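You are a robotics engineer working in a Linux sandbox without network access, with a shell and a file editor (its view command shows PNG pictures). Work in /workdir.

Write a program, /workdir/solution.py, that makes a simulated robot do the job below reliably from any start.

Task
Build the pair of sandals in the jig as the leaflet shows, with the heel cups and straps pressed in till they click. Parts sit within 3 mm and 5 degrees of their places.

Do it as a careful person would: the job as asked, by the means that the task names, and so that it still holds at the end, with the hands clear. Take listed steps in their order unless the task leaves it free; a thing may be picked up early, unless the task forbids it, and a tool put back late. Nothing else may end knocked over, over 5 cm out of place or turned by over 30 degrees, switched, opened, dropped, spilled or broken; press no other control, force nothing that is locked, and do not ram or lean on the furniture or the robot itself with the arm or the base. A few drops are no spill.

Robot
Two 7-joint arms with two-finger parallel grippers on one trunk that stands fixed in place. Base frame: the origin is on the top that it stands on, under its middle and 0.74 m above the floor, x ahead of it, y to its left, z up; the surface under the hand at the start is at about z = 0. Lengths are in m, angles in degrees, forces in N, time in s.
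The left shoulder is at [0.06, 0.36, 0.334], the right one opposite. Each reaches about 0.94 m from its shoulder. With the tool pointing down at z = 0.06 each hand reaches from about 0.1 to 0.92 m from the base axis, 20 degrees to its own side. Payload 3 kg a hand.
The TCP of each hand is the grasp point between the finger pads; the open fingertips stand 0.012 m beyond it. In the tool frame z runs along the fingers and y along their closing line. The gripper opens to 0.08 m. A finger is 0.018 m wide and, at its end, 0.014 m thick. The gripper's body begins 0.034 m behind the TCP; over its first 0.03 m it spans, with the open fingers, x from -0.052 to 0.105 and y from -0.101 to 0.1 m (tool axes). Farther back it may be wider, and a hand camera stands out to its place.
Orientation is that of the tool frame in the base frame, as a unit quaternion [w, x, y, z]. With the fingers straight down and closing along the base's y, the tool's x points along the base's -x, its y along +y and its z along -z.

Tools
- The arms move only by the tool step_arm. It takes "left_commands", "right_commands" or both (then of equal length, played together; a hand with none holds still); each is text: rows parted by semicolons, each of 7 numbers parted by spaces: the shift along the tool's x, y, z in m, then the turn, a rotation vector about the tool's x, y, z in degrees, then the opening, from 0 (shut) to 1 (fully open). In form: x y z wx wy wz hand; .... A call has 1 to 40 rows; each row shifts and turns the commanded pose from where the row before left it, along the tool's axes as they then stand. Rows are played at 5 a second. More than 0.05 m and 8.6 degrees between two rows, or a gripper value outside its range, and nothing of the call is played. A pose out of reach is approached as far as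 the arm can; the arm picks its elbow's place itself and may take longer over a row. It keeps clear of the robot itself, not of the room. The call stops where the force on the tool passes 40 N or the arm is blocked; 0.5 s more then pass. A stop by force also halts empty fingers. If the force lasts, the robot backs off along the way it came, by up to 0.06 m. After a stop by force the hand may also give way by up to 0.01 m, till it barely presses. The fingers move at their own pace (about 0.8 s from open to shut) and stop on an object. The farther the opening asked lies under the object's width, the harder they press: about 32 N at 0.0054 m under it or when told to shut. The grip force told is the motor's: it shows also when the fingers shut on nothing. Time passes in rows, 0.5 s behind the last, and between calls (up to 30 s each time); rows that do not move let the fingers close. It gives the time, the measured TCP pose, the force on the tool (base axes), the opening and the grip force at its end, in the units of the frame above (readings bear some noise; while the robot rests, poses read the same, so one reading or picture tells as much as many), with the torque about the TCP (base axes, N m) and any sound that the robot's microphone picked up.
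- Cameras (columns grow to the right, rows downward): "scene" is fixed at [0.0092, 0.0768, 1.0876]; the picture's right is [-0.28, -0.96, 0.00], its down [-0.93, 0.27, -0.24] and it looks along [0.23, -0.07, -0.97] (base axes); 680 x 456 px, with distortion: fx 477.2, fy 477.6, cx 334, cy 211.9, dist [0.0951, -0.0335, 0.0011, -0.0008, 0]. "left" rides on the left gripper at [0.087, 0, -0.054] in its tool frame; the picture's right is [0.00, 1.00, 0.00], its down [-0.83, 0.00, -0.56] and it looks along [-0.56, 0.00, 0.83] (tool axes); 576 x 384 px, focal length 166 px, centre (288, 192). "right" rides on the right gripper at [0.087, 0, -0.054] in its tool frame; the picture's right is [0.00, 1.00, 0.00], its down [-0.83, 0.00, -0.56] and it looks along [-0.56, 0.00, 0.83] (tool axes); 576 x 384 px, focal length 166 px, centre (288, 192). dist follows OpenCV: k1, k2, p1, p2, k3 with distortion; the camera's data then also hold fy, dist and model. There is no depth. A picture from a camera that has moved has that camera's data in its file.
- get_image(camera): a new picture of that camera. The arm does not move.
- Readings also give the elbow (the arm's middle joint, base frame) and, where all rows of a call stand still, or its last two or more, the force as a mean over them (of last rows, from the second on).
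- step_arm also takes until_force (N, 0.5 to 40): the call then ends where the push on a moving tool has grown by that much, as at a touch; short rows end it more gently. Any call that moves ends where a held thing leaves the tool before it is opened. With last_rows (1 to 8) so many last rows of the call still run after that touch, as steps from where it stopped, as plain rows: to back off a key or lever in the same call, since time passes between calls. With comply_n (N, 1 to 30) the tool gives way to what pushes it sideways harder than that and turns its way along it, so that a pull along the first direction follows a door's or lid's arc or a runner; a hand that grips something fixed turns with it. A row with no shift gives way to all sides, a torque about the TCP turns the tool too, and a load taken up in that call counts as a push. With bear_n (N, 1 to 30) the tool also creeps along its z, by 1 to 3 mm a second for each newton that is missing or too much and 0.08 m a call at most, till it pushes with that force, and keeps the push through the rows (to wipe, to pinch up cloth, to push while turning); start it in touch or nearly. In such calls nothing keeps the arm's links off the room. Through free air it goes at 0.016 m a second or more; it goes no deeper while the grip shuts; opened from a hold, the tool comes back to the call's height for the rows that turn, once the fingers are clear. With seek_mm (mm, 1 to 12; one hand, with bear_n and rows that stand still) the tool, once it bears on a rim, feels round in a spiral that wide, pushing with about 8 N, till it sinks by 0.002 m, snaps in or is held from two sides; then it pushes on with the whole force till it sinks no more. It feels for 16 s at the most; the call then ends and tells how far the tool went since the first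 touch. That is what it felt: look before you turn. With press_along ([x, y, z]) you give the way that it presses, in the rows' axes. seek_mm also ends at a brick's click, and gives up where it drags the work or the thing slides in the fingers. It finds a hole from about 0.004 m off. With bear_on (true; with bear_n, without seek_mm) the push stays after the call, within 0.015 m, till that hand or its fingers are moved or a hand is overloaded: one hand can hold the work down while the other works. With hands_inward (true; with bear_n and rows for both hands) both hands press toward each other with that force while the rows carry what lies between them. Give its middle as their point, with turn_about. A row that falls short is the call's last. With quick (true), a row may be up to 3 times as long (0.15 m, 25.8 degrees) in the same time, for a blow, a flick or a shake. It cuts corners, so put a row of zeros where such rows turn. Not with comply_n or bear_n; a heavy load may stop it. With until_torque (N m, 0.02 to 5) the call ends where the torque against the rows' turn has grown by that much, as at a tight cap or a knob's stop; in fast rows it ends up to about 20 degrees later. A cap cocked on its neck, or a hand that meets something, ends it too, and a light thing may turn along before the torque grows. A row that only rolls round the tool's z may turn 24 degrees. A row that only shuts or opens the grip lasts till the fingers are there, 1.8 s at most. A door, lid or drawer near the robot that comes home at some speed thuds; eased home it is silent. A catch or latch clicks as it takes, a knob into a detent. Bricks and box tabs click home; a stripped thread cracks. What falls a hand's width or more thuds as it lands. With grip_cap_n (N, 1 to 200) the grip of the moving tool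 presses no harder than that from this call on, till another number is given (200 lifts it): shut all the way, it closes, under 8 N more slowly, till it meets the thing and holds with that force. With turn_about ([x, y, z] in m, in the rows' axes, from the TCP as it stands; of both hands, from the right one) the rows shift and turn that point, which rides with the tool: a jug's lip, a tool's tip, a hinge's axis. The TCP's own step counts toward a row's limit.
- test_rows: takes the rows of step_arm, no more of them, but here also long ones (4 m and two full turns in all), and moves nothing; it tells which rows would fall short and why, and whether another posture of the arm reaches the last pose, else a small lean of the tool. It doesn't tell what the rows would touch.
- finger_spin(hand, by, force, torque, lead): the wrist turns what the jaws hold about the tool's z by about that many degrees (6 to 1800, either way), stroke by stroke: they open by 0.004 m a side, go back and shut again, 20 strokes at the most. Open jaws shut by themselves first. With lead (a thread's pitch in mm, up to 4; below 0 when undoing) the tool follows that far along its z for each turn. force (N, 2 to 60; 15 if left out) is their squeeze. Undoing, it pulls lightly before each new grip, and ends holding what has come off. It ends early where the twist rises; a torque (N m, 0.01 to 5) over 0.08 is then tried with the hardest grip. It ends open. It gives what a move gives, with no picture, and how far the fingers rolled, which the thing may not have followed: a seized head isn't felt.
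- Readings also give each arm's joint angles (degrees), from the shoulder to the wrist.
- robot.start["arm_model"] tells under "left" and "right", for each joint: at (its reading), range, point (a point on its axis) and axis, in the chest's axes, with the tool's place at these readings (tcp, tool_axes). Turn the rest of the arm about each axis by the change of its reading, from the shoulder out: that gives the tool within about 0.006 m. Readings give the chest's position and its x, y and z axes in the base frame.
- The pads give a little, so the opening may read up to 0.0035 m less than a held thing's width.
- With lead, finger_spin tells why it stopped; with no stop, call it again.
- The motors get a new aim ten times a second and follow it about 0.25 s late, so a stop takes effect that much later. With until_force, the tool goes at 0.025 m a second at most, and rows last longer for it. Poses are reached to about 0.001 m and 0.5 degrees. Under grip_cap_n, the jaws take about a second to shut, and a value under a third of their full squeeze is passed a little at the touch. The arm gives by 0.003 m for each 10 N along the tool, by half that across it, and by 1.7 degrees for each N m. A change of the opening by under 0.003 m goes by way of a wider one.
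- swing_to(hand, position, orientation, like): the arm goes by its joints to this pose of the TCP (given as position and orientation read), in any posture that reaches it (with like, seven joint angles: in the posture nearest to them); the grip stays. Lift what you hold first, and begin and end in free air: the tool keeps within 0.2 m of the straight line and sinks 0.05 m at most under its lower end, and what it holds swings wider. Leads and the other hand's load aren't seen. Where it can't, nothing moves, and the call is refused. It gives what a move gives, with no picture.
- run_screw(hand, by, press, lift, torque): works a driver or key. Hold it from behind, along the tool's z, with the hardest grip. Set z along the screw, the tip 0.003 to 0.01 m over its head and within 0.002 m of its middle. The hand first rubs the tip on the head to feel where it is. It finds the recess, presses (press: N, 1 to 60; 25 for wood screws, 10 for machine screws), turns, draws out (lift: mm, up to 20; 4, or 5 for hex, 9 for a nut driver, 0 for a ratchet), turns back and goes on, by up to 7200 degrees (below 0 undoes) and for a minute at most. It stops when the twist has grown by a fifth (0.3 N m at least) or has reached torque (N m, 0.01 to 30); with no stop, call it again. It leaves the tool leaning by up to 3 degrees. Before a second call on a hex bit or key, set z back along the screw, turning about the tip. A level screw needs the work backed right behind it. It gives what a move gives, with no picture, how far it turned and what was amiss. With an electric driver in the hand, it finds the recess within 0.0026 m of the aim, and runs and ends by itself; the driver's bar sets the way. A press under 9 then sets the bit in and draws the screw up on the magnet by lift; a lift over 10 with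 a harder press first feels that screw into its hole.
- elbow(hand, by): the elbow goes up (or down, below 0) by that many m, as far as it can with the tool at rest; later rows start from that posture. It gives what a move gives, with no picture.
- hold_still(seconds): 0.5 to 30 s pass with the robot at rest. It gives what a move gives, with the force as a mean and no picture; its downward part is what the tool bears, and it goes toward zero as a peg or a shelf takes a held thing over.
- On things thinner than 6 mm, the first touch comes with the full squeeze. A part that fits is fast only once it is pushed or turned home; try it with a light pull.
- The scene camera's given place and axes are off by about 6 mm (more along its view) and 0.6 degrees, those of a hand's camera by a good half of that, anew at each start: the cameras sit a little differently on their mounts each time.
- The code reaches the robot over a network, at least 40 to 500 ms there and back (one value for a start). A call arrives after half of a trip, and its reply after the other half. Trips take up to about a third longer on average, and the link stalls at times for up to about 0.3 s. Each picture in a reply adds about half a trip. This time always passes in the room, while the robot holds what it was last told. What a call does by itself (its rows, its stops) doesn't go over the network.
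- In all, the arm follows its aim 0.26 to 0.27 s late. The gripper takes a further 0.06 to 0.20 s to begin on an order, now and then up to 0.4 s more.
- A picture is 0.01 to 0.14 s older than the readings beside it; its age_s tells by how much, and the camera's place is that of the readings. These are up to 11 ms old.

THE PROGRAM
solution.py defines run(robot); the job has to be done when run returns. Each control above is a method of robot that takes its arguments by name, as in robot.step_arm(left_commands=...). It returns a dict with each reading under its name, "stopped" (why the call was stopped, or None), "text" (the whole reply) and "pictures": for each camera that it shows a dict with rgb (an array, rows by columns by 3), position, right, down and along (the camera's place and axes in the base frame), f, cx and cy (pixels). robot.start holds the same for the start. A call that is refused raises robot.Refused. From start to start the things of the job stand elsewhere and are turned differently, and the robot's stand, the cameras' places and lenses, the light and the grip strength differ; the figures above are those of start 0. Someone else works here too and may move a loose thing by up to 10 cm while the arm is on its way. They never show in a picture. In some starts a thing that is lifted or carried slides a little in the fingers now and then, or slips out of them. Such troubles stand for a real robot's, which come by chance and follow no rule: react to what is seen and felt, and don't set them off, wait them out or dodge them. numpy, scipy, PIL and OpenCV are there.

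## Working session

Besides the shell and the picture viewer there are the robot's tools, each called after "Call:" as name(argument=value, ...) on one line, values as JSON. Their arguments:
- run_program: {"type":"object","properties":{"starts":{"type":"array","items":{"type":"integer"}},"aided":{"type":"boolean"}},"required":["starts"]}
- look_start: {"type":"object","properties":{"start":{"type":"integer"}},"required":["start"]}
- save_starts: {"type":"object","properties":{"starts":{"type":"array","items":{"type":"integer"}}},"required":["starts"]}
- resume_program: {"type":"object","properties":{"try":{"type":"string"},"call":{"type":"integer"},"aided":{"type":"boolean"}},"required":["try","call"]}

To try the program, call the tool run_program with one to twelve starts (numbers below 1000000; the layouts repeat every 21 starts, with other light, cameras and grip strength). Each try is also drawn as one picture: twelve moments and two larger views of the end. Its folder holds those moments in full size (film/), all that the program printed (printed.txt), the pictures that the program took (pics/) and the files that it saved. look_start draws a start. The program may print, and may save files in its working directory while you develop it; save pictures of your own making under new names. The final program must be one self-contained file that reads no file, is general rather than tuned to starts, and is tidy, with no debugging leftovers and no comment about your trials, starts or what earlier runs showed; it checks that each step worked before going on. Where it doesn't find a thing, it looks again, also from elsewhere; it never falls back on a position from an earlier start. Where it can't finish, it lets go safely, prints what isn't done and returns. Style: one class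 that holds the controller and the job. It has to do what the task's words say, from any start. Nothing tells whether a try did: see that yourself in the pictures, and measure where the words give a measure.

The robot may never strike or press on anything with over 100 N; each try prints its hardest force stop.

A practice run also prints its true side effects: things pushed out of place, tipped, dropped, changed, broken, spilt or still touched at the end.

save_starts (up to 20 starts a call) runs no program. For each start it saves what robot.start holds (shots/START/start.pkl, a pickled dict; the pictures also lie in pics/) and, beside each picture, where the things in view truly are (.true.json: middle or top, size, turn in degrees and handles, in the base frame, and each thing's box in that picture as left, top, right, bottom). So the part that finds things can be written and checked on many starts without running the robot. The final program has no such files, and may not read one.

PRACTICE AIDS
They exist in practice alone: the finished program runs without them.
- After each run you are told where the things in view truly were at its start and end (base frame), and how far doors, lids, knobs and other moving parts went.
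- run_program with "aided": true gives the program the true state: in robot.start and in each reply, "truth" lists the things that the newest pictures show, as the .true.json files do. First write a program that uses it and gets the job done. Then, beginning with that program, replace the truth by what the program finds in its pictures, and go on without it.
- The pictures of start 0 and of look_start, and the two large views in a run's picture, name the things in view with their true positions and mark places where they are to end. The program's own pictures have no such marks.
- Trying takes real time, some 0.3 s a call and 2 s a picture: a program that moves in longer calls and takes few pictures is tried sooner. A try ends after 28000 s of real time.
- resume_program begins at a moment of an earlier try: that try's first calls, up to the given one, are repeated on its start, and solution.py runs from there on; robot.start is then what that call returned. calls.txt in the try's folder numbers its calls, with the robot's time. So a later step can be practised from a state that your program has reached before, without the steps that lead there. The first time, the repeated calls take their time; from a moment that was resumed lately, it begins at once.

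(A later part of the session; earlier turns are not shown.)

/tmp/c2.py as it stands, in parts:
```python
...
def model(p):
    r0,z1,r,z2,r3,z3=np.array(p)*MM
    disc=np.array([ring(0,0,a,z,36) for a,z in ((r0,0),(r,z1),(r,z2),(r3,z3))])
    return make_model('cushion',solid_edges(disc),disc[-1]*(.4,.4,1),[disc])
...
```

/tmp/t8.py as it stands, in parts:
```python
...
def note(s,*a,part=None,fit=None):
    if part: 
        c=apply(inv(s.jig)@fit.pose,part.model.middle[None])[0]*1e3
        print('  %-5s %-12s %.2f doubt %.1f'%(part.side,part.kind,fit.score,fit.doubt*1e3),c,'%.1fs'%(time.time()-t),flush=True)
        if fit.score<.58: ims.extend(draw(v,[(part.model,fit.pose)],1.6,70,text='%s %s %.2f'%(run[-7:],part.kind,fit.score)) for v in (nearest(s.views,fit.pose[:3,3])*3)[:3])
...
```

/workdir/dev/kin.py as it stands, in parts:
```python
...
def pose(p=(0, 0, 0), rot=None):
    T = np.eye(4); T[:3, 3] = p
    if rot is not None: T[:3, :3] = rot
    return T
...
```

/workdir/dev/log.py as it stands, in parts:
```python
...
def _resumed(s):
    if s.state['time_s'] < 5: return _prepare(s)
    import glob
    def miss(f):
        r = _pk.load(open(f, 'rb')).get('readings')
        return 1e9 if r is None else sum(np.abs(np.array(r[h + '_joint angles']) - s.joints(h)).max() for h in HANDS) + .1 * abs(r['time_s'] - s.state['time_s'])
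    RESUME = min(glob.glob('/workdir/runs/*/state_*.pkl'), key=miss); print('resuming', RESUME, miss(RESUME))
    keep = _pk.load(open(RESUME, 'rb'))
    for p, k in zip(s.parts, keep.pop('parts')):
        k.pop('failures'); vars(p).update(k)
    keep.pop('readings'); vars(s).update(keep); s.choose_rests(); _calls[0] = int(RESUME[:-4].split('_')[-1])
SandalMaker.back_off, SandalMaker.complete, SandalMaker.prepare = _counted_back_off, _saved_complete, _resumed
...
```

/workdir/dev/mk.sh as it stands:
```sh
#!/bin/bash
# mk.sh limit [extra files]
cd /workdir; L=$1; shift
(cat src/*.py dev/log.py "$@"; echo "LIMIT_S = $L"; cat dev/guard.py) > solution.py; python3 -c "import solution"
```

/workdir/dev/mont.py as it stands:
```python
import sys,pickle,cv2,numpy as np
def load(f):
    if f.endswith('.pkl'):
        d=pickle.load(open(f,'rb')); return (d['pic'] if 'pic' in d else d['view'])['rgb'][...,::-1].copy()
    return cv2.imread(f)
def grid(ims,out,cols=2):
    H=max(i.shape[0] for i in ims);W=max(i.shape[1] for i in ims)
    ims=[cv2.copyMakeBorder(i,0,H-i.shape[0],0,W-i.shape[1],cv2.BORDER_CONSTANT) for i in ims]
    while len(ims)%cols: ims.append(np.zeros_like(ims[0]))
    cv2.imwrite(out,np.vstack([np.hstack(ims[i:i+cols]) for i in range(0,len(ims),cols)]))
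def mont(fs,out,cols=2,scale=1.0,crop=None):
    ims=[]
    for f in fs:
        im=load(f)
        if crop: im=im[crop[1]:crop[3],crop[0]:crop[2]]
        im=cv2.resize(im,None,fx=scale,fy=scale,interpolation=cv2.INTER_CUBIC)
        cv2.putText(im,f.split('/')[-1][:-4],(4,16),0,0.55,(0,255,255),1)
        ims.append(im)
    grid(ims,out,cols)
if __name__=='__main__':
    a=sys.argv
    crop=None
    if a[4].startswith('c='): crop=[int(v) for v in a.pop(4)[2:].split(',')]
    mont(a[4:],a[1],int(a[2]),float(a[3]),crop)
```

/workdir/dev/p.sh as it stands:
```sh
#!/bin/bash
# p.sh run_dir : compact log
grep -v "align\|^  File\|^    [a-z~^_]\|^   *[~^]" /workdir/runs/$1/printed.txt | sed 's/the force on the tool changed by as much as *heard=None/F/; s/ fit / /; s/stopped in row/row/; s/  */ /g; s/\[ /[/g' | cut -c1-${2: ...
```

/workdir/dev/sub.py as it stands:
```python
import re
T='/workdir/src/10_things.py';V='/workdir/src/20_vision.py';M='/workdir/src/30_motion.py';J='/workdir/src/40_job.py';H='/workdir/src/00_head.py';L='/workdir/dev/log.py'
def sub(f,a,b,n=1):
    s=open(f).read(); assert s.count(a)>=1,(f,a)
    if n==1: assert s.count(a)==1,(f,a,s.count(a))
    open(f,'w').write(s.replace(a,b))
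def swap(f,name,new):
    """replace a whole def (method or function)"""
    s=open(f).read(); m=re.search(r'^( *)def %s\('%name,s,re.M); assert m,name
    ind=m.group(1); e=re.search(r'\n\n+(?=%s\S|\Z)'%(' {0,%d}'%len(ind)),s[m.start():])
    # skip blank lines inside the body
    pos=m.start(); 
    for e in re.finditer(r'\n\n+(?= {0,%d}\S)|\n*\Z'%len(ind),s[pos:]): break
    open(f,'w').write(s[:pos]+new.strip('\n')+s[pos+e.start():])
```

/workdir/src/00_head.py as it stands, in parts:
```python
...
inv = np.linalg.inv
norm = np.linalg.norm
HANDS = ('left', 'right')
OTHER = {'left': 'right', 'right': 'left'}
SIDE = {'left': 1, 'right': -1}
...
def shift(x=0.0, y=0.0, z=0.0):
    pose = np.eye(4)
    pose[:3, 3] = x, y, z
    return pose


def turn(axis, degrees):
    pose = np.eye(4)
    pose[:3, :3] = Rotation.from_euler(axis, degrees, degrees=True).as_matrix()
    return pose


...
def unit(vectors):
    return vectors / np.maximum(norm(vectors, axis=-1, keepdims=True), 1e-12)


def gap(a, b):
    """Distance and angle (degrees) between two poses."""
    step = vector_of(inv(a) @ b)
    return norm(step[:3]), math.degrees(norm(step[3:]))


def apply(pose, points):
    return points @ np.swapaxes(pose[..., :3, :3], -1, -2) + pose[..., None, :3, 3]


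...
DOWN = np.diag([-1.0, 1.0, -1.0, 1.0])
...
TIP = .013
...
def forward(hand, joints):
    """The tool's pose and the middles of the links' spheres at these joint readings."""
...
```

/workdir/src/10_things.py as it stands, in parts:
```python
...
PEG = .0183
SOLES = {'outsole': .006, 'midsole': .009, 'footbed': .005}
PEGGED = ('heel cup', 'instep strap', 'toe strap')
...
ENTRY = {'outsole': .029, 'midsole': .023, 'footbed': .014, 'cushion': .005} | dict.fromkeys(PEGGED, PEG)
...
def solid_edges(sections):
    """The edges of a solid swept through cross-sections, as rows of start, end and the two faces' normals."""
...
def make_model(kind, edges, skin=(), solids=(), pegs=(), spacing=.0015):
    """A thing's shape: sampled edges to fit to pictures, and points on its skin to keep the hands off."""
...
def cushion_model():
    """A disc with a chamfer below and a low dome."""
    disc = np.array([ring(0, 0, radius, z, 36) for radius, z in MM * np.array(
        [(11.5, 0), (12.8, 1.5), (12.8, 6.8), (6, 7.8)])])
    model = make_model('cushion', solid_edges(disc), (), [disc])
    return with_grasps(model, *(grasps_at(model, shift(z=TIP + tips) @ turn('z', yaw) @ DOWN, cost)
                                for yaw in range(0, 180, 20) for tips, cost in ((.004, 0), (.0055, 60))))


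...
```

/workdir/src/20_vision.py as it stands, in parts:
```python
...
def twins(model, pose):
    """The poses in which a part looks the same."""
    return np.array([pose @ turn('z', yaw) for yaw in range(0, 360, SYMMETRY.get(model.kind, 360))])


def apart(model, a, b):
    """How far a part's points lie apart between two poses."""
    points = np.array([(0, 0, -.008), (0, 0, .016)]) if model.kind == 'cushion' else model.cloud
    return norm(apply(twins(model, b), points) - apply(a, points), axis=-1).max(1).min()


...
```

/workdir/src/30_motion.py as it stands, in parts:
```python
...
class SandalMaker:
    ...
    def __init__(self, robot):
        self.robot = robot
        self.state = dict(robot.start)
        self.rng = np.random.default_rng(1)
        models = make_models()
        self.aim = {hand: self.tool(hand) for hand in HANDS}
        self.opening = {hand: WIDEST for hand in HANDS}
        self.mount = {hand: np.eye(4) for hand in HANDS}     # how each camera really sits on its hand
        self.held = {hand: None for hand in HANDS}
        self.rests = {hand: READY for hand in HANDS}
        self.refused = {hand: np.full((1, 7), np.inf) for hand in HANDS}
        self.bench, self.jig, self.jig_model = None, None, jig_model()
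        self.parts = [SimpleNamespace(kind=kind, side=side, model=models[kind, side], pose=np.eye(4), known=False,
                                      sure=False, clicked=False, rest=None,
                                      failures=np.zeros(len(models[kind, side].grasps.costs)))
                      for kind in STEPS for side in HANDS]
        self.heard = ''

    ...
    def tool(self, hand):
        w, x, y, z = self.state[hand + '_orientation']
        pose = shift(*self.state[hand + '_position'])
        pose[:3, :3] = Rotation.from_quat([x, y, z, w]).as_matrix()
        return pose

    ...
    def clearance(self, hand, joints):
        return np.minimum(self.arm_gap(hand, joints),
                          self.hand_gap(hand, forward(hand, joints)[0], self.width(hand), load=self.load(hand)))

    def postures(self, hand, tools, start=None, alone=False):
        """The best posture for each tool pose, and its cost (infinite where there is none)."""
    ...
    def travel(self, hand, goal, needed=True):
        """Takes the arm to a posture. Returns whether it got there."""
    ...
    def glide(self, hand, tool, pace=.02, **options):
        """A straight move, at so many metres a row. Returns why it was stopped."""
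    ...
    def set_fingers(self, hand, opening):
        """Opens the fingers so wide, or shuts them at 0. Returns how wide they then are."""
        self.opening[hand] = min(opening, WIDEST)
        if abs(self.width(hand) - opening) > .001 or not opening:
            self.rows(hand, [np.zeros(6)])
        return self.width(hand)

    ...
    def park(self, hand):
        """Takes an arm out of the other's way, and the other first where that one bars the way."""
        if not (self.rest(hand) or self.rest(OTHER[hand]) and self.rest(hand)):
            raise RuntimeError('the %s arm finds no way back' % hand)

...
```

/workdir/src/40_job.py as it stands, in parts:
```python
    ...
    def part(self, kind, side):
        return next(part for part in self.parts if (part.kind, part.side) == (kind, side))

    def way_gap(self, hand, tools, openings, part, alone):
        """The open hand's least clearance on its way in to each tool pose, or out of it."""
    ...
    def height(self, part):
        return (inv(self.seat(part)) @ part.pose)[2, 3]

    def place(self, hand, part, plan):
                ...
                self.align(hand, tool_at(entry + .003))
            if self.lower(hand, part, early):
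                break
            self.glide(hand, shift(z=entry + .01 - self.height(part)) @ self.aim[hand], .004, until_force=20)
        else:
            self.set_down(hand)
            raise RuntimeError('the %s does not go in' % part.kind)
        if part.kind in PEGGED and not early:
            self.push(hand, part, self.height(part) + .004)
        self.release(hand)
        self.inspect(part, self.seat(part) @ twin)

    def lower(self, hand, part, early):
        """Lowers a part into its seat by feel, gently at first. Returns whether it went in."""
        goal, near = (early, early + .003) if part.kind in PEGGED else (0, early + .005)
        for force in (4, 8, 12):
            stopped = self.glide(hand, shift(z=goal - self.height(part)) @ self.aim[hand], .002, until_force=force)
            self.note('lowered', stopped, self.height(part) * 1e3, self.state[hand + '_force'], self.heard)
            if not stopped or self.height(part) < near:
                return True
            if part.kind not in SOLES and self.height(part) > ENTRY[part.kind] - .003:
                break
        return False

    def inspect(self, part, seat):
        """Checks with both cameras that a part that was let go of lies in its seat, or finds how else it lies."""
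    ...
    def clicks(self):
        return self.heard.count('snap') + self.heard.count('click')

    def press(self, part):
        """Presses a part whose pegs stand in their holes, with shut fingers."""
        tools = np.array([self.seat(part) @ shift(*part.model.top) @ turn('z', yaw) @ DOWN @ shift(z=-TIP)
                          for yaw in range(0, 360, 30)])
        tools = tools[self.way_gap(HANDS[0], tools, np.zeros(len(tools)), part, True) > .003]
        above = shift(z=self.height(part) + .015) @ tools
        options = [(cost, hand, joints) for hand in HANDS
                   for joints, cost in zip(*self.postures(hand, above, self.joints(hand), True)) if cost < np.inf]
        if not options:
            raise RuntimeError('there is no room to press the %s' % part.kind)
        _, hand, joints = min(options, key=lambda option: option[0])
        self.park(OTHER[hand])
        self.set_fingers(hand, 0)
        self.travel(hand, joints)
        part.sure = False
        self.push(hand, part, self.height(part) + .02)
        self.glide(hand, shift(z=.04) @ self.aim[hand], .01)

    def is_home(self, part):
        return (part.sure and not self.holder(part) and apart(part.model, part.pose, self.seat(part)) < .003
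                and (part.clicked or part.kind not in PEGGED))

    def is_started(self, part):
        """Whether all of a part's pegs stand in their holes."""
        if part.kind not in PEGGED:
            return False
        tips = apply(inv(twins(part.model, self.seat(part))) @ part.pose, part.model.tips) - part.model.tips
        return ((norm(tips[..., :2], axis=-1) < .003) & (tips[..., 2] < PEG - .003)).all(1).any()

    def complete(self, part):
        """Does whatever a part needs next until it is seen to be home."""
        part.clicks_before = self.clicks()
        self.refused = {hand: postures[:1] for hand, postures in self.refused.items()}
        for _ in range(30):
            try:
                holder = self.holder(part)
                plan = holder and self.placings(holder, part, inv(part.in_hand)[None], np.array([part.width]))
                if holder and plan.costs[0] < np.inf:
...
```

```bash
cd /workdir; export OMP_NUM_THREADS=1 OPENBLAS_NUM_THREADS=1; python3 - <<'E'
exec(open('dev/sub.py').read())
sub(T,"    model = make_model('cushion', solid_edges(disc), (), [disc])\n","    model = make_model('cushion', solid_edges(disc), (), [disc])\n    model.top = np.array([0, 0, .0083])\n")
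swap(J,'lower','''
    def lower(self, hand, part, early):
        """Lowers a part into its seat by feel, gently at first. Returns whether it can be let go."""
        goal, near = (early, early + .003) if part.kind in PEGGED else (0, max(early + .005, .0065))
        for force in (4, 8, 12):
            stopped = self.glide(hand, shift(z=goal - self.height(part)) @ self.aim[hand], .002, until_force=force)
            self.note('lowered', stopped, self.height(part) * 1e3, self.state[hand + '_force'], self.heard)
            if not stopped or self.height(part) < near:
                return True
            if part.kind not in SOLES and self.height(part) > ENTRY[part.kind] - .003:
                break
        return False
''')
swap(J,'push','''
    def push(self, hand, part, way):
        """Pushes a part home and listens for its click."""
        force = 15 if part.kind in PEGGED else 7
        stopped = self.glide(hand, shift(*way) @ self.aim[hand], .001, until_force=force)
        part.pressed = part.pressed or self.clicks() > part.clicks_before
        self.note('pushed', stopped, self.height(part) * 1e3, self.state[hand + '_force'], self.heard)
''')
swap(J,'press','''
    def press(self, part):
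        """Presses a part that stands in its holes home, with shut fingers."""
        seat = self.seat(part)
        tools = np.array([seat @ shift(*part.model.top) @ turn('z', yaw) @ DOWN @ shift(z=-TIP)
                          for yaw in range(0, 360, 20)])
        options = []
        for hand in HANDS:
            above = shift(z=self.height(part) + .012) @ tools[self.way_gap(hand, tools, np.zeros(18), part, True) > .002]
            joints, costs = self.postures(hand, above, self.joints(hand), True)
            options += [(cost, hand, posture) for cost, posture in zip(costs, joints) if cost < np.inf]
        if not options:
            raise RuntimeError('there is no room to press the %s' % part.kind)
        _, hand, posture = min(options, key=lambda option: option[0])
        self.set_fingers(hand, 0)
        if self.clearance(hand, posture[None])[0] < .005 or gap(self.tool(hand), forward(hand, posture)[0])[0] > .05:
            self.park(OTHER[hand])
        self.travel(hand, posture)
        part.sure = False

        def standing():
            return (inv(seat) @ self.tool(hand) @ shift(z=TIP))[2, 3] - part.model.top[2]

        self.glide(hand, shift(z=-standing() - .001) @ self.aim[hand], .002, until_force=3)
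        self.note('touched', standing() * 1e3)
        if part.kind in PEGGED:
            self.push(hand, part, (0, 0, -standing() - .004))
        elif standing() > .0015:
            inward = unit((seat[:3, 3] - part.pose[:3, 3] + .015 * part.pose[:3, 2]) * (1, 1, 0))
            self.push(hand, part, .004 * inward - (0, 0, .003))
        else:
            part.pressed = True
        self.note('standing', standing() * 1e3)
        self.glide(hand, shift(z=.04) @ self.aim[hand], .01)
        self.set_fingers(hand, .05)
        self.inspect(part, seat)
''')
swap(J,'is_started','''
    def is_started(self, part):
        """Whether all of a part's pegs stand in their holes, or a cushion lies at least partly in its own."""
        if part.kind not in PEGGED:
            return part.kind == 'cushion' and apart(part.model, part.pose, self.seat(part)) < .008
        tips = apply(inv(twins(part.model, self.seat(part))) @ part.pose, part.model.tips) - part.model.tips
        return ((norm(tips[..., :2], axis=-1) < .003) & (tips[..., 2] < PEG - .003)).all(1).any()
''')
sub(J,"(part.clicked or part.kind not in PEGGED)","(part.pressed or part.kind in SOLES)")
sub(J,"self.push(hand, part, self.height(part) + .004)","self.push(hand, part, (0, 0, -self.height(part) - .004))")
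sub(M,"clicked=False","pressed=False")
sub(L,"        k.pop('failures'); vars(p).update(k)","        k.pop('failures'); vars(p).update(k)\n        if 'clicked' in k: p.pressed = p.kind == 'cushion' and apart(p.model, p.pose, shift(*keep['jig'][:3, 3]) @ shift(-.063, .052 * SIDE[p.side], .036)) < .006")
E
dev/mk.sh 1800
```

```text
(no output)
```

Call:
resume_program(try="017_start8", call=211)

```text
start 8: the program ran to its end; ended at 1034 s after 405 calls; force stops 0; side effects: none; picture: runs/023_start8/film.png
truly, at the start (base frame, m): left sandal outsole middle [0.412, 0.365, 0.02], turned 0.0 degrees; left sandal midsole middle [0.412, 0.17, 0.022], turned 0.0 degrees; left sandal footbed middle [0.412, 0.268, 0.02], turned 0.0 degrees; heel cushion middle [0.252, 0.145, 0.021], turned -90.0 degrees; right sandal outsole middle [0.412, -0.385, 0.02], turned 0.0 degrees; right sandal midsole middle [0.412, -0.19, 0.022], turned 0.0 degrees; right sandal footbed middle [0.412, -0.288, 0.02], turned 0.0 degrees; heel cushion middle [0.252, -0.165, 0.021], turned -90.0 degrees; heel cup middle [0.169, -0.01, 0.025], turned -167.0 degrees; instep strap middle [0.174, 0.193, 0.01], turned -74.0 degrees; toe strap middle [0.243, 0.427, 0.023], turned 93.0 degrees; heel cup middle [0.188, -0.289, 0.025], turned 19.0 degrees; instep strap middle [0.189, -0.147, 0.03], turned -130.0 degrees; toe strap middle [0.242, -0.484, 0.023], turned 118.0 degrees; sandal leaflet middle [0.637, -0.01, 0.133], turned -90.0 degrees; sandal jig middle [0.367, -0.01, 0.03], turned -90.0 degrees
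truly, at the end (base frame, m): left sandal outsole middle [0.367, 0.043, 0.024], turned 0.0 degrees; left sandal midsole middle [0.368, 0.043, 0.032], turned 0.0 degrees; left sandal footbed middle [0.367, 0.042, 0.039], turned 0.0 degrees; heel cushion middle [0.305, 0.041, 0.04], turned -73.0 degrees; right sandal outsole middle [0.367, -0.062, 0.024], turned 0.0 degrees; right sandal midsole middle [0.366, -0.062, 0.032], turned 0.0 degrees; right sandal footbed middle [0.366, -0.062, 0.039], turned 0.0 degrees; heel cushion middle [0.304, -0.062, 0.04], turned -110.0 degrees; heel cup middle [0.175, 0.103, 0.025], turned -168.0 degrees; instep strap middle [0.174, 0.193, 0.01], turned -74.0 degrees; toe strap middle [0.243, 0.427, 0.023], turned 93.0 degrees; heel cup middle [0.3, -0.061, 0.048], turned 0.0 degrees; instep strap middle [0.189, -0.147, 0.03], turned -130.0 degrees; toe strap middle [0.242, -0.484, 0.023], turned 118.0 degrees; sandal jig middle [0.367, -0.01, 0.03], turned -90.0 degrees; sandal leaflet middle [0.637, -0.01, 0.133], turned -90.0 degrees
n [ 0.8988  0.2007 -0.3811] 0.1952
  984 c585  align [-0.2012  0.3007 -0.2811] 0.1952
  984 c587 f096 fit left heel cup 0.7217 doubt 0.6209 moved 0.7617 [-65.1  50.1  62.6   0.1  -0.2   0.8]
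  984 c587 f097 fit left footbed 0.8576 doubt 0.27 moved 0.2228 [ 1.2 51.6 35.6 -0.  -0.   0.5]
  986 c588  align [-0.8286  0.2631  0.2824] 0.3824
  988 c589  align [ 0.1714  0.0631 -0.7176] 0.3824
  988 c590  align [0.0714 0.1631 0.4824] 0.3824
  988 c592 f098 fit left heel cup 0.717 doubt 0.6924 moved 0.328 [-64.9  50.3  61.5  -0.   -0.4   0.7]
  988 c592 f099 fit left footbed 0.8807 doubt 0.2555 moved 0.3359 [ 1.3 51.7 35.7  0.  -0.1  0.4]
      c593 step_arm stopped=stopped in row 6 (right hand): the force on the tool changed by as much as  heard=None
  992 c593  lowered stopped in row 6 (right hand): 13.99 [-1.0, -0.6, 0.8] snap
      c594 step_arm stopped=stopped in row 3 (right hand): the force on the tool changed by as much as  heard=None
  994 c594  lowered stopped in row 3 (right hand): 13.99 [0.7, 0.3, 0.3] snap
      c595 step_arm stopped=stopped in row 4 (right hand): the force on the tool changed by as much as  heard=None
  995 c595  lowered stopped in row 4 (right hand): 13.99 [-0.5, 0.1, 0.5] snap
 1006 c603 f100 fit left heel cup 0.7136 doubt 0.7766 moved 1.834 [-65.1  50.3  67.7   0.    0.5   0.5]
 1006 c603 f101 fit left footbed 0.8616 doubt 0.3554 moved 0.2864 [ 1.1 51.7 35.8  0.  -0.1  0.4]
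 1009 c604  align [ 0.3082 -0.1682 -0.0267] 0.1443
 1009 c606 f102 fit left heel cup 0.6876 doubt 0.8083 moved 0.6678 [-65.   50.3  62.4  -0.1   0.3   0.6]
 1009 c606 f103 fit left footbed 0.8775 doubt 0.3564 moved 0.1056 [ 1.2 51.7 35.9  0.1 -0.1  0.4]
      c607 step_arm stopped=stopped in row 7 (right hand): the force on the tool changed by as much as  heard=None
 1013 c607  lowered stopped in row 7 (right hand): 12.87 [-1.0, 0.4, 1.1] snap
      c608 step_arm stopped=stopped in row 4 (right hand): the force on the tool changed by as much as  heard=None
 1015 c608  lowered stopped in row 4 (right hand): 12.87 [-0.9, 0.8, 1.0] snap
      c609 step_arm stopped=stopped in row 4 (right hand): the force on the tool changed by as much as  heard=None
 1016 c609  lowered stopped in row 4 (right hand): 12.76 [-0.8, -0.1, 1.1] snap
      c614 step_arm stopped=stopped in row 18 (right hand): the force on the tool changed by as much as heard=None
Trying again: the heel cup does not go in.
      place:1567 <- complete:1660
DEV STOP too many troubles
real 819 s, cpu 127 s
```

```bash
cd /workdir; dev/p.sh 023_start8 150 | sed -n '8,200p' | grep -v " footbed 0.[789]"
```

```text
==== left cushion from call 211
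 359 c211 pick plan right 12 65.52 onward 45.02 width 0.02424 tool z [0.001 0.0015 -1. ]
 379 c217 f001 left cushion 0.7969 doubt 0.9575 moved 0.9977 [-113.9 155.9 15.7 0.1 -0.1 1.1]
 384 c220 gripped right 0.0246 0.02424 [-0.0002 -0.001 -0.0002 -0.0017 0.0025 0.0012] [0.1, 0.8, 0.1]
 388 c223 f002 left cushion 0.6708 doubt 3.186 moved 1.189 [-113.5 156. 79.6 0.1 -0.1 1. ]
 396 c230 f003 left cushion 0.6721 doubt 1.104 moved 2.674 [-62.8 50.2 60.5 0.1 -0. 20. ]
 400 c234 f005 left cushion 0.749 doubt 1.034 moved 0.6126 [-62.5 50.7 44.2 -0.6 0.2 20. ]
 c235 step_arm stopped=row 5 (right hand): F
 404 c235 lowered row 5 (right hand): 3.315 [0.6, 0.9, -0.7] 
 407 c239 f007 left cushion 0.7388 doubt 0.7037 moved 0.4525 [-61.8 50.8 36.1 0.1 0.1 19.8]
 c242 step_arm stopped=row 7 (right hand): F
 412 c242 touched 3.485
 414 c243 pushed None -0.02126 [0.9, -0.5, -0.2] 
 414 c243 standing 0.2771
 417 c247 f008 left cushion 0.8636 doubt 0.5392 moved 0.7777 [-61.9 50.6 35.8 0.1 0.1 -0.2]
 c250 step_arm stopped=row 7 (right hand): F
 424 c250 touched -0.0133
 424 c250 standing -0.0133
 427 c254 f009 left cushion 0.858 doubt 0.5541 moved 0.7766 [-61.7 50.6 35.8 0.1 0.1 -0.2]
The left cushion is in place.
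==== right cushion from call 254
 427 c254 pick plan left 25 87.04 onward 45.35 width 0.02424 tool z [0.001 -0.0026 -1. ]
 440 c260 f010 right cushion 0.7273 doubt 1 moved 0.4222 [-114.3 -155.2 15.5 -0.2 -0.1 0. ]
 446 c263 gripped left 0.0247 0.02424 [-0.0001 -0.0005 0.0007 0.0011 -0.0022 -0.0036] [-0.4, 0.1, 0.8]
 450 c266 f011 right cushion 0.7684 doubt 2.761 moved 1.918 [-113.2 -154.6 81.3 -1.3 -0.5 0.2]
 457 c272 f012 right cushion 0.789 doubt 0.859 moved 0.1656 [-62.8 -51.5 59.2 -0.3 0.5 -20.1]
 460 c275 f014 right cushion 0.7945 doubt 1.307 moved 3.133 [-63.3 -49.1 45.7 1.7 1.2 -20. ]
 462 c278 f016 right cushion 0.7968 doubt 1.011 moved 1.581 [-63.3 -50.2 44.7 1. 0.6 -20. ]
 c280 step_arm stopped=row 3 (left hand): the force on the tool changed by as much as w heard=None
 466 c280 lowered row 3 (left hand): 6.882 [0.0, -0.4, 1.3] 
 470 c284 f018 right cushion 0.5539 doubt 0.812 moved 0.08407 [-62.8 -51. 35.8 -0. -0.1 -20.3]
 470 c284 f019 right cushion 0.6034 doubt 3.641 moved 0.9531 [-63.9 -50.8 43. 0.2 -0. -0.3]
 480 c289 f020 right cushion 0.7335 doubt 3.671 moved 5.028 [-62.9 -53.8 38.6 -0.1 -0.1 0.4]
 c293 step_arm stopped=row 7 (right hand): F
 488 c293 touched 4.355
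 c294 step_arm stopped=row 4 (right hand): F
 490 c294 pushed row 4 (right hand): 2.809 [0.5, 0.1, 1.4] 
 490 c294 standing 4.155
 493 c298 f021 right cushion 0.4776 doubt 1.116 moved 0.299 [-62.7 -51.4 35.8 -0. -0.1 -0.3]
 493 c298 f022 right cushion 0.7811 doubt 5.486 moved 6.423 [-60.9 -53.4 37.6 -13.4 8.8 -18.4]
 c301 step_arm stopped=row 7 (right hand): F
 500 c301 touched 4.256
 502 c302 pushed None 1.768 [0.4, -0.3, 0.1] 
 502 c302 standing 0.8554
 504 c306 f023 right cushion 0.8515 doubt 0.7226 moved 0.7783 [-62.9 -51.8 35.7 -0. -0.1 -0.3]
 c309 step_arm stopped=row 7 (right hand): F
 510 c309 touched 0.1559
 510 c309 standing 0.1559
 514 c313 f024 right cushion 0.8446 doubt 0.7205 moved 0.8318 [-62.9 -51.9 35.8 -0. -0.1 -0.3]
The right cushion is in place.
==== right heel cup from call 313
 523 c319 f025 right heel cup 0.7629 doubt 0.4232 moved 0.8716 [-178. -278.9 17.8 -0.3 0.1 19.6]
 523 c319 pick plan left 44 100.6 onward 28.41 width 0.0453 tool z [-0.4727 -0.1723 -0.8642]
 533 c324 f026 right heel cup 0.6625 doubt 0.6069 moved 0.5636 [-177.6 -279. 17.8 -0.1 0.1 19.4]
Trying again: the fingers met something on their way to the heel cup.
 pick:1442 <- complete:1673
 550 c334 f027 right heel cup 0.7861 doubt 0.4442 moved 0.8256 [-177.8 -278.6 18. -0.1 0.5 18.5]
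 550 c334 pick plan left 261 113.7 onward 38.58 width 0.007233 tool z [-0.1781 -0.1975 -0.964 ]
 562 c339 f028 right heel cup 0.8428 doubt 0.5631 moved 1.001 [-178.1 -278.9 17.5 -0.3 0.4 19.5]
 568 c343 gripped left 0.0069 0.007233 [0.0009 0.0002 -0.0015 0.0034 -0.0004 0.0013] [0.0, -0.7, 0.4]
 574 c346 f029 right heel cup 0.8536 doubt 0.5858 moved 1.316 [-178.2 -278.7 64.3 -0. 0.4 20.8]
 589 c356 f030 right heel cup 0.7874 doubt 0.3999 moved 0.7808 [-65.6 -51. 76.7 0.2 -0.2 0.2]
 592 c359 f032 right heel cup 0.7501 doubt 0.466 moved 0.5657 [-65.4 -51.2 61.9 -0.2 -0. -0.5]
 c360 step_arm stopped=row 11 (left hand): the force on the tool changed by as much as heard=snap
 597 c360 lowered row 11 (left hand): 0.4758 [0.0, -0.1, 0.1] snap
 599 c361 pushed None 0.5162 [-0.3, 3.0, 11.8] snap
 603 c365 f034 right heel cup 0.7318 doubt 0.3327 moved 0.6757 [-65.8 -51.6 40.9 0. -0.1 -0.3]
The right heel cup is in place.
==== left heel cup from call 365
 621 c374 f035 left heel cup 0.0187 doubt 2.337 moved 4.348 [-195.8 -1.7 18.8 1.7 0.9 -171.4]
 621 c374 f036 left heel cup 0.1363 doubt 0.6811 moved 84.71 [-183.8 57.3 26.9 39.9 26.4 -109.2]
 621 c374 f037 left heel cup 0.3946 doubt 0.8618 moved 161.4 [-187.7 104.2 11.5 -29. -101.8 21.7]
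 621 c374 f038 left heel cup 0.3934 doubt 1.091 moved 131.7 [-207.9 116.1 3.7 110.3 -4.3 114.7]
 639 c378 f039 left heel cup 0.01902 doubt 2.136 moved 2.803 [-199. -1.1 17.2 -4.2 0.1 -166.6]
 639 c378 f040 left heel cup 0.2074 doubt 0.5886 moved 83.11 [-176. 56.3 32.2 95.9 -66.2 -94.8]
 639 c378 f041 left heel cup 0.7507 doubt 0.4835 moved 144 [-184.1 89.3 19.4 -57.2 -79.6 -66.4]
 654 c381 f042 left heel cup 0.796 doubt 0.4172 moved 1.93 [-184.3 88. 20.2 -57.2 -79.3 -67.2]
 654 c381 pick plan left 138 275.8 onward inf width 0.0453 tool z [-0.0342 0.7102 -0.7031]
 663 c385 f043 left heel cup 0.8749 doubt 0.4714 moved 0.8586 [-183.9 88.5 19.9 -57. -79.5 -66.8]
 669 c388 gripped left 0.0451 0.0453 [0.0005 0.0006 0.0009 -0.0013 -0.0013 0.0035] [0.8, 0.0, -0.8]
 673 c391 f044 left heel cup 0.873 doubt 0.5295 moved 0.8372 [-184.6 89.4 83.5 -57.7 -79.8 -66.4]
 673 c391 offers 85 178.3
 683 c396 f045 left heel cup 0.7638 doubt 0.3505 moved 1.53 [-59.5 87.7 179. 34.5 -17.8 52.3]
 683 c396 pick plan right 228 94.91 onward 20.42 width 0.006418 tool z [-0.0003 0.6083 -0.7937]
 695 c402 f046 left heel cup 0.759 doubt 0.3035 moved 0.9491 [-58.8 87.5 179.4 35.3 -18. 52.6]
 701 c405 gripped right 0.0068 0.006418 [0. -0.0006 0.0003 0.0029 0.0008 -0.0108] [-0.6, 0.4, 0.7]
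 705 c408 f047 left heel cup 0.7461 doubt 0.6005 moved 2.46 [-59.5 88.9 178.6 36.7 -15.8 50.4]
 718 c417 f048 left heel cup 0.7081 doubt 0.483 moved 1.409 [-64. 50. 78.2 -0.1 -0.2 -0.5]
 722 c420 f050 left heel cup 0.6517 doubt 0.5062 moved 0.892 [-65.3 50.5 62.9 -0.8 -0.1 -0.3]
 725 c424 f052 left heel cup 0.6379 doubt 0.5358 moved 0.7651 [-64.3 51.8 62.6 0.3 0.5 -0.4]
 c428 step_arm stopped=row 6 (right hand): F
 732 c428 lowered row 6 (right hand): 13.01 [-0.4, -0.5, 0.8] snap
 c429 step_arm stopped=row 4 (right hand): F
 733 c429 lowered row 4 (right hand): 12.83 [-0.7, -1.3, 1.6] snap
 c430 step_arm stopped=row 4 (right hand): F
 735 c430 lowered row 4 (right hand): 12.68 [-0.2, -1.5, 2.8] snap
 739 c435 f054 left heel cup 0.7124 doubt 0.523 moved 0.4727 [-64.7 50.3 69.6 0.3 0.5 0.4]
 742 c438 f056 left heel cup 0.6647 doubt 0.5638 moved 0.4839 [-64.7 50.9 62.6 0.2 0.4 0.2]
 c439 step_arm stopped=row 6 (right hand): F
 746 c439 lowered row 6 (right hand): 13.38 [-0.5, -0.6, 0.3] snap
 c440 step_arm stopped=row 3 (right hand): F
 747 c440 lowered row 3 (right hand): 13.38 [0.9, 0.6, 0.8] snap
 c441 step_arm stopped=row 4 (right hand): F
 748 c441 lowered row 4 (right hand): 13.2 [-0.7, -0.6, 0.6] snap
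 756 c448 f058 left heel cup 0.695 doubt 0.5058 moved 0.2722 [-64.9 49.8 68.2 0.2 0.1 0.1]
 760 c451 f060 left heel cup 0.6465 doubt 0.5476 moved 0.4387 [-64.7 50.5 62.4 -0. 0.3 0.1]
 c452 step_arm stopped=row 6 (right hand): F
 763 c452 lowered row 6 (right hand): 13.17 [-0.2, 0.6, 0.7] snap
 c453 step_arm stopped=row 2 (right hand): F
 764 c453 lowered row 2 (right hand): 13.18 [0.2, -0.2, 0.4] snap
 c454 step_arm stopped=row 4 (right hand): F
 766 c454 lowered row 4 (right hand): 13.18 [-0.6, 0.5, 0.5] snap
Trying again: the right arm found no way to its goal.
 travel:1072 <- set_down:1521 <- place:1566 <- complete:1660
 783 c464 f062 left heel cup 0.6856 doubt 0.4987 moved 0.6534 [-65.3 50.6 77.7 0.3 -0.2 0.3]
 786 c467 f064 left heel cup 0.601 doubt 0.5049 moved 0.478 [-64.7 50.8 62.6 -0. 0.4 0.4]
 c468 step_arm stopped=row 6 (right hand): F
 790 c468 lowered row 6 (right hand): 13.09 [0.4, -0.2, 0.3] snap
 c469 step_arm stopped=row 3 (right hand): F
 791 c469 lowered row 3 (right hand): 12.88 [-1.6, 0.0, 0.3] snap
 c470 step_arm stopped=row 4 (right hand): F
 793 c470 lowered row 4 (right hand): 13.28 [-0.3, 0.2, 0.8] snap
 797 c475 f066 left heel cup 0.696 doubt 0.4963 moved 0.2781 [-64.4 50.9 69.7 -0.2 0.3 0.4]
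 800 c478 f068 left heel cup 0.6322 doubt 0.5248 moved 0.7371 [-64.5 49.8 62.1 -0.5 0.3 0.4]
 c479 step_arm stopped=row 7 (right hand): F
 804 c479 lowered row 7 (right hand): 12.83 [-0.1, 0.6, 0.7] snap
 c480 step_arm stopped=row 2 (right hand): F
 805 c480 lowered row 2 (right hand): 12.83 [0.4, 0.7, 0.2] snap
 c481 step_arm stopped=row 4 (right hand): F
 806 c481 lowered row 4 (right hand): 12.73 [-0.4, -0.4, 1.6] snap
 816 c487 f070 left heel cup 0.6277 doubt 0.4723 moved 0.9301 [-64.3 50.5 69.1 -0.3 0.5 0.4]
 819 c490 f072 left heel cup 0.5942 doubt 0.4805 moved 0.5999 [-64.5 50.2 62.6 -0.2 0.1 0.5]
 819 c490 f073 left heel cup 0.4358 doubt 1.724 moved 77.97 [-83.7 56.8 84.3 106.2 67.1 38.8]
 831 c495 f074 left heel cup 0.6033 doubt 0.4854 moved 0.5991 [-64.5 50.1 62.8 -0.1 0. 0.2]
Trying again: the heel cup has moved in the fingers.
 measure:1533 <- place:1556 <- complete:1660
 844 c504 f075 left heel cup 0.6886 doubt 0.4542 moved 0.4099 [-64.1 50.2 77.8 -0.3 -0. 0.9]
 847 c507 f077 left heel cup 0.6334 doubt 0.461 moved 0.3656 [-64.6 49.9 62.6 0. 0.1 0.5]
 c508 step_arm stopped=row 6 (right hand): F
 851 c508 lowered row 6 (right hand): 12.77 [-0.8, 0.4, 0.9] snap
 c509 step_arm stopped=row 3 (right hand): F
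 852 c509 lowered row 3 (right hand): 12.67 [-0.5, -0.3, 0.9] snap
 c510 step_arm stopped=row 4 (right hand): F
 854 c510 lowered row 4 (right hand): 12.67 [0.1, -0.4, 1.0] snap
 863 c517 f079 left heel cup 0.6697 doubt 0.4783 moved 0.8286 [-64.9 49.1 70.8 -0.4 0.1 0.3]
 868 c522 f081 left heel cup 0.634 doubt 0.4941 moved 0.2122 [-64.3 50.4 62.7 0.1 0.2 0.4]
 c523 step_arm stopped=row 6 (right hand): F
 872 c523 lowered row 6 (right hand): 13.04 [0.3, 0.2, -0.9] snap
 c524 step_arm stopped=row 3 (right hand): F
 873 c524 lowered row 3 (right hand): 13.06 [0.4, 0.1, -0.1] snap
 c525 step_arm stopped=row 4 (right hand): F
 875 c525 lowered row 4 (right hand): 13.06 [0.1, -0.6, 2.0] snap
 884 c532 f083 left heel cup 0.6877 doubt 0.4892 moved 0.5987 [-63.5 49.2 68.5 0.7 -0.3 0.4]
 888 c535 f085 left heel cup 0.6322 doubt 0.5416 moved 0.8442 [-64.5 50.1 63. 0.5 0.1 0.5]
 c536 step_arm stopped=row 6 (right hand): F
 892 c536 lowered row 6 (right hand): 13.7 [0.1, -0.2, 0.4] snap
 c537 step_arm stopped=row 3 (right hand): F
 893 c537 lowered row 3 (right hand): 13.59 [-0.2, -0.2, -1.1] snap
 c538 step_arm stopped=row 4 (right hand): F
 894 c538 lowered row 4 (right hand): 13.42 [0.3, -0.4, 0.5] snap
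 c544 step_arm stopped=row 18 (right hand): F
Trying again: the heel cup does not go in.
 place:1567 <- complete:1660
 926 c552 f087 left heel cup 0.7729 doubt 0.3754 moved 1.079 [-205. 116.6 17.7 -0. 0.3 104.3]
 926 c552 pick plan right 40 61.43 onward 25.14 width 0.0453 tool z [-0.003 -0.0036 -1. ]
 936 c556 f088 left heel cup 0.7667 doubt 0.5626 moved 1.034 [-205. 117.3 17.4 0.2 -0. 104.7]
 942 c559 gripped right 0.0451 0.0453 [0.0004 -0. 0.0003 0.0008 0.0016 -0.0041] [0.0, 0.3, 0.2]
 946 c562 f089 left heel cup 0.684 doubt 0.7516 moved 0.7654 [-204.8 117.6 81.3 0.2 -0.1 104.7]
```

```bash
cd /workdir; export OMP_NUM_THREADS=1 OPENBLAS_NUM_THREADS=1; for r in 017_start8 017_start2 017_start3; do dev/p.sh $r 130 | grep -B3 "is in place" | grep -v "^--\|is in place\|stopped\|jig check" | cut -c1-130; echo; done
```

```text
 160 c76 lowered row 15 (left hand): 7.555 [0.5, -0.5, -0.2] 
 164 c80 f020 left outsole 0.8375 doubt 0.3383 moved 0.9122 [0.7 52.9 20.7 -0. -0.1 -0.1]
 201 c102 lowered row 17 (right hand) 3.007 [0.1, -0.9, 0.9] 
 204 c106 f025 right outsole 0.8201 doubt 0.3075 moved 1.983 [0.4 -51.5 20.6 0.1 0. -0.5]
 242 c128 lowered row 13 (right hand) 0.9937 [-0.1, -1.4, 0.5] 
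 245 c132 f030 left midsole 0.9177 doubt 0.2391 moved 0.9914 [0.5 53. 27.4 -0. -0. -0.2]
 279 c153 lowered row 13 (right hand) 1.293 [0.2, 0.1, 0.5] 
 283 c157 f035 right midsole 0.9087 doubt 0.2486 moved 0.9249 [0.1 -53.5 26.8 0.1 -0. 0.1]
 318 c180 lowered row 9 (left hand): 0.9851 [-0.4, 0.0, 0.4] 
 322 c184 f040 left footbed 0.8502 doubt 0.2571 moved 0.7603 [0.6 52.6 35.7 0. -0. -0.1]
 359 c207 lowered row 9 (right hand): 2.364 [-0.1, 0.2, -0.2] 
 363 c211 f045 right footbed 0.8574 doubt 0.2096 moved 0.8977 [0.4 -53. 35.9 -0. 0.1 -0.3]

 140 c67 lowered row 16 (left hand): 3.152 [-0.4, 1.0, 1.1] 
 143 c71 f020 left outsole 0.9067 doubt 0.313 moved 1.484 [1. 52.5 20.4 -0.1 -0.1 0.3]
 183 c100 lowered row 17 (right hand) 1.366 [-0.9, 0.2, 0.7] 
 186 c104 f026 right outsole 0.7806 doubt 0.2986 moved 0.896 [0.4 -52.8 20.9 0.1 -0.1 0.4]
 220 c127 lowered row 14 (right hand) 1.831 [0.7, 0.1, 0.4] 
 223 c131 f031 left midsole 0.9142 doubt 0.2523 moved 0.8854 [-0.2 52.3 27.2 -0.1 -0.1 -0.2]
 256 c156 lowered row 10 (right hand) 11.03 [0.9, -0.7, -0.3] 
 258 c157 lowered None 0.8279 [-1.3, -0.5, 2.7] 
 261 c161 f037 right midsole 0.9019 doubt 0.2331 moved 0.851 [0.2 -52.3 26.6 -0.1 -0. -0.1]
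 297 c188 lowered row 9 (right hand): 1.873 [0.2, 0.0, 0.3] 
 300 c192 f043 left footbed 0.8571 doubt 0.2585 moved 0.4825 [0.1 52.6 35.6 -0. -0. -0.1]
 337 c216 lowered row 9 (right hand): 1.883 [0.3, 0.1, 0.8] 
 340 c220 f048 right footbed 0.8482 doubt 0.2406 moved 0.4745 [-0.4 -52.7 36. 0.1 0. -0.1]

 162 c78 lowered row 16 (left hand): 2.344 [0.2, -0.6, 1.5] 
 166 c82 f020 left outsole 0.9025 doubt 0.3211 moved 1.775 [0.4 53.7 20.8 -0.2 -0. -0.4]
 205 c106 lowered row 17 (right hand) 2.697 [-0.5, 0.7, 0.7] 
 209 c110 f025 right outsole 0.84 doubt 0.3146 moved 0.5566 [-0.2 -52.8 21. 0.2 0.1 -0.2]
 253 c136 lowered row 13 (right hand) 2.304 [0.1, -0.1, 0.9] 
 256 c140 f030 left midsole 0.9345 doubt 0.2393 moved 1.383 [0.6 51.8 26.9 -0.1 -0. 0.2]
 358 c198 lowered row 13 (left hand): 1.121 [-0.1, -1.2, 0.1] 
 362 c202 f039 right midsole 0.9352 doubt 0.2083 moved 1.034 [-0.2 -52.2 27. -0. 0.1 -0.3]
 417 c230 lowered row 9 (left hand): 3.608 [0.5, 0.5, 0.2] 
 421 c234 f045 left footbed 0.918 doubt 0.2152 moved 1.386 [1. 53.1 35.6 0. 0. 0.2]
 503 c282 lowered row 9 (right hand): 1.412 [-0.5, 0.0, 1.0] 
 507 c286 f053 right footbed 0.9037 doubt 0.2189 moved 1.395 [0.2 -53.3 35.8 -0. 0. -0.4]
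```

```bash
cd /workdir; python3 dev/mont.py v/a.png 2 1.3 runs/023_start8/f02[6].jpg runs/023_start8/f03[024].jpg runs/023_start8/f04[56].jpg runs/023_start8/f05[02].jpg
```

```text
(no output)
```

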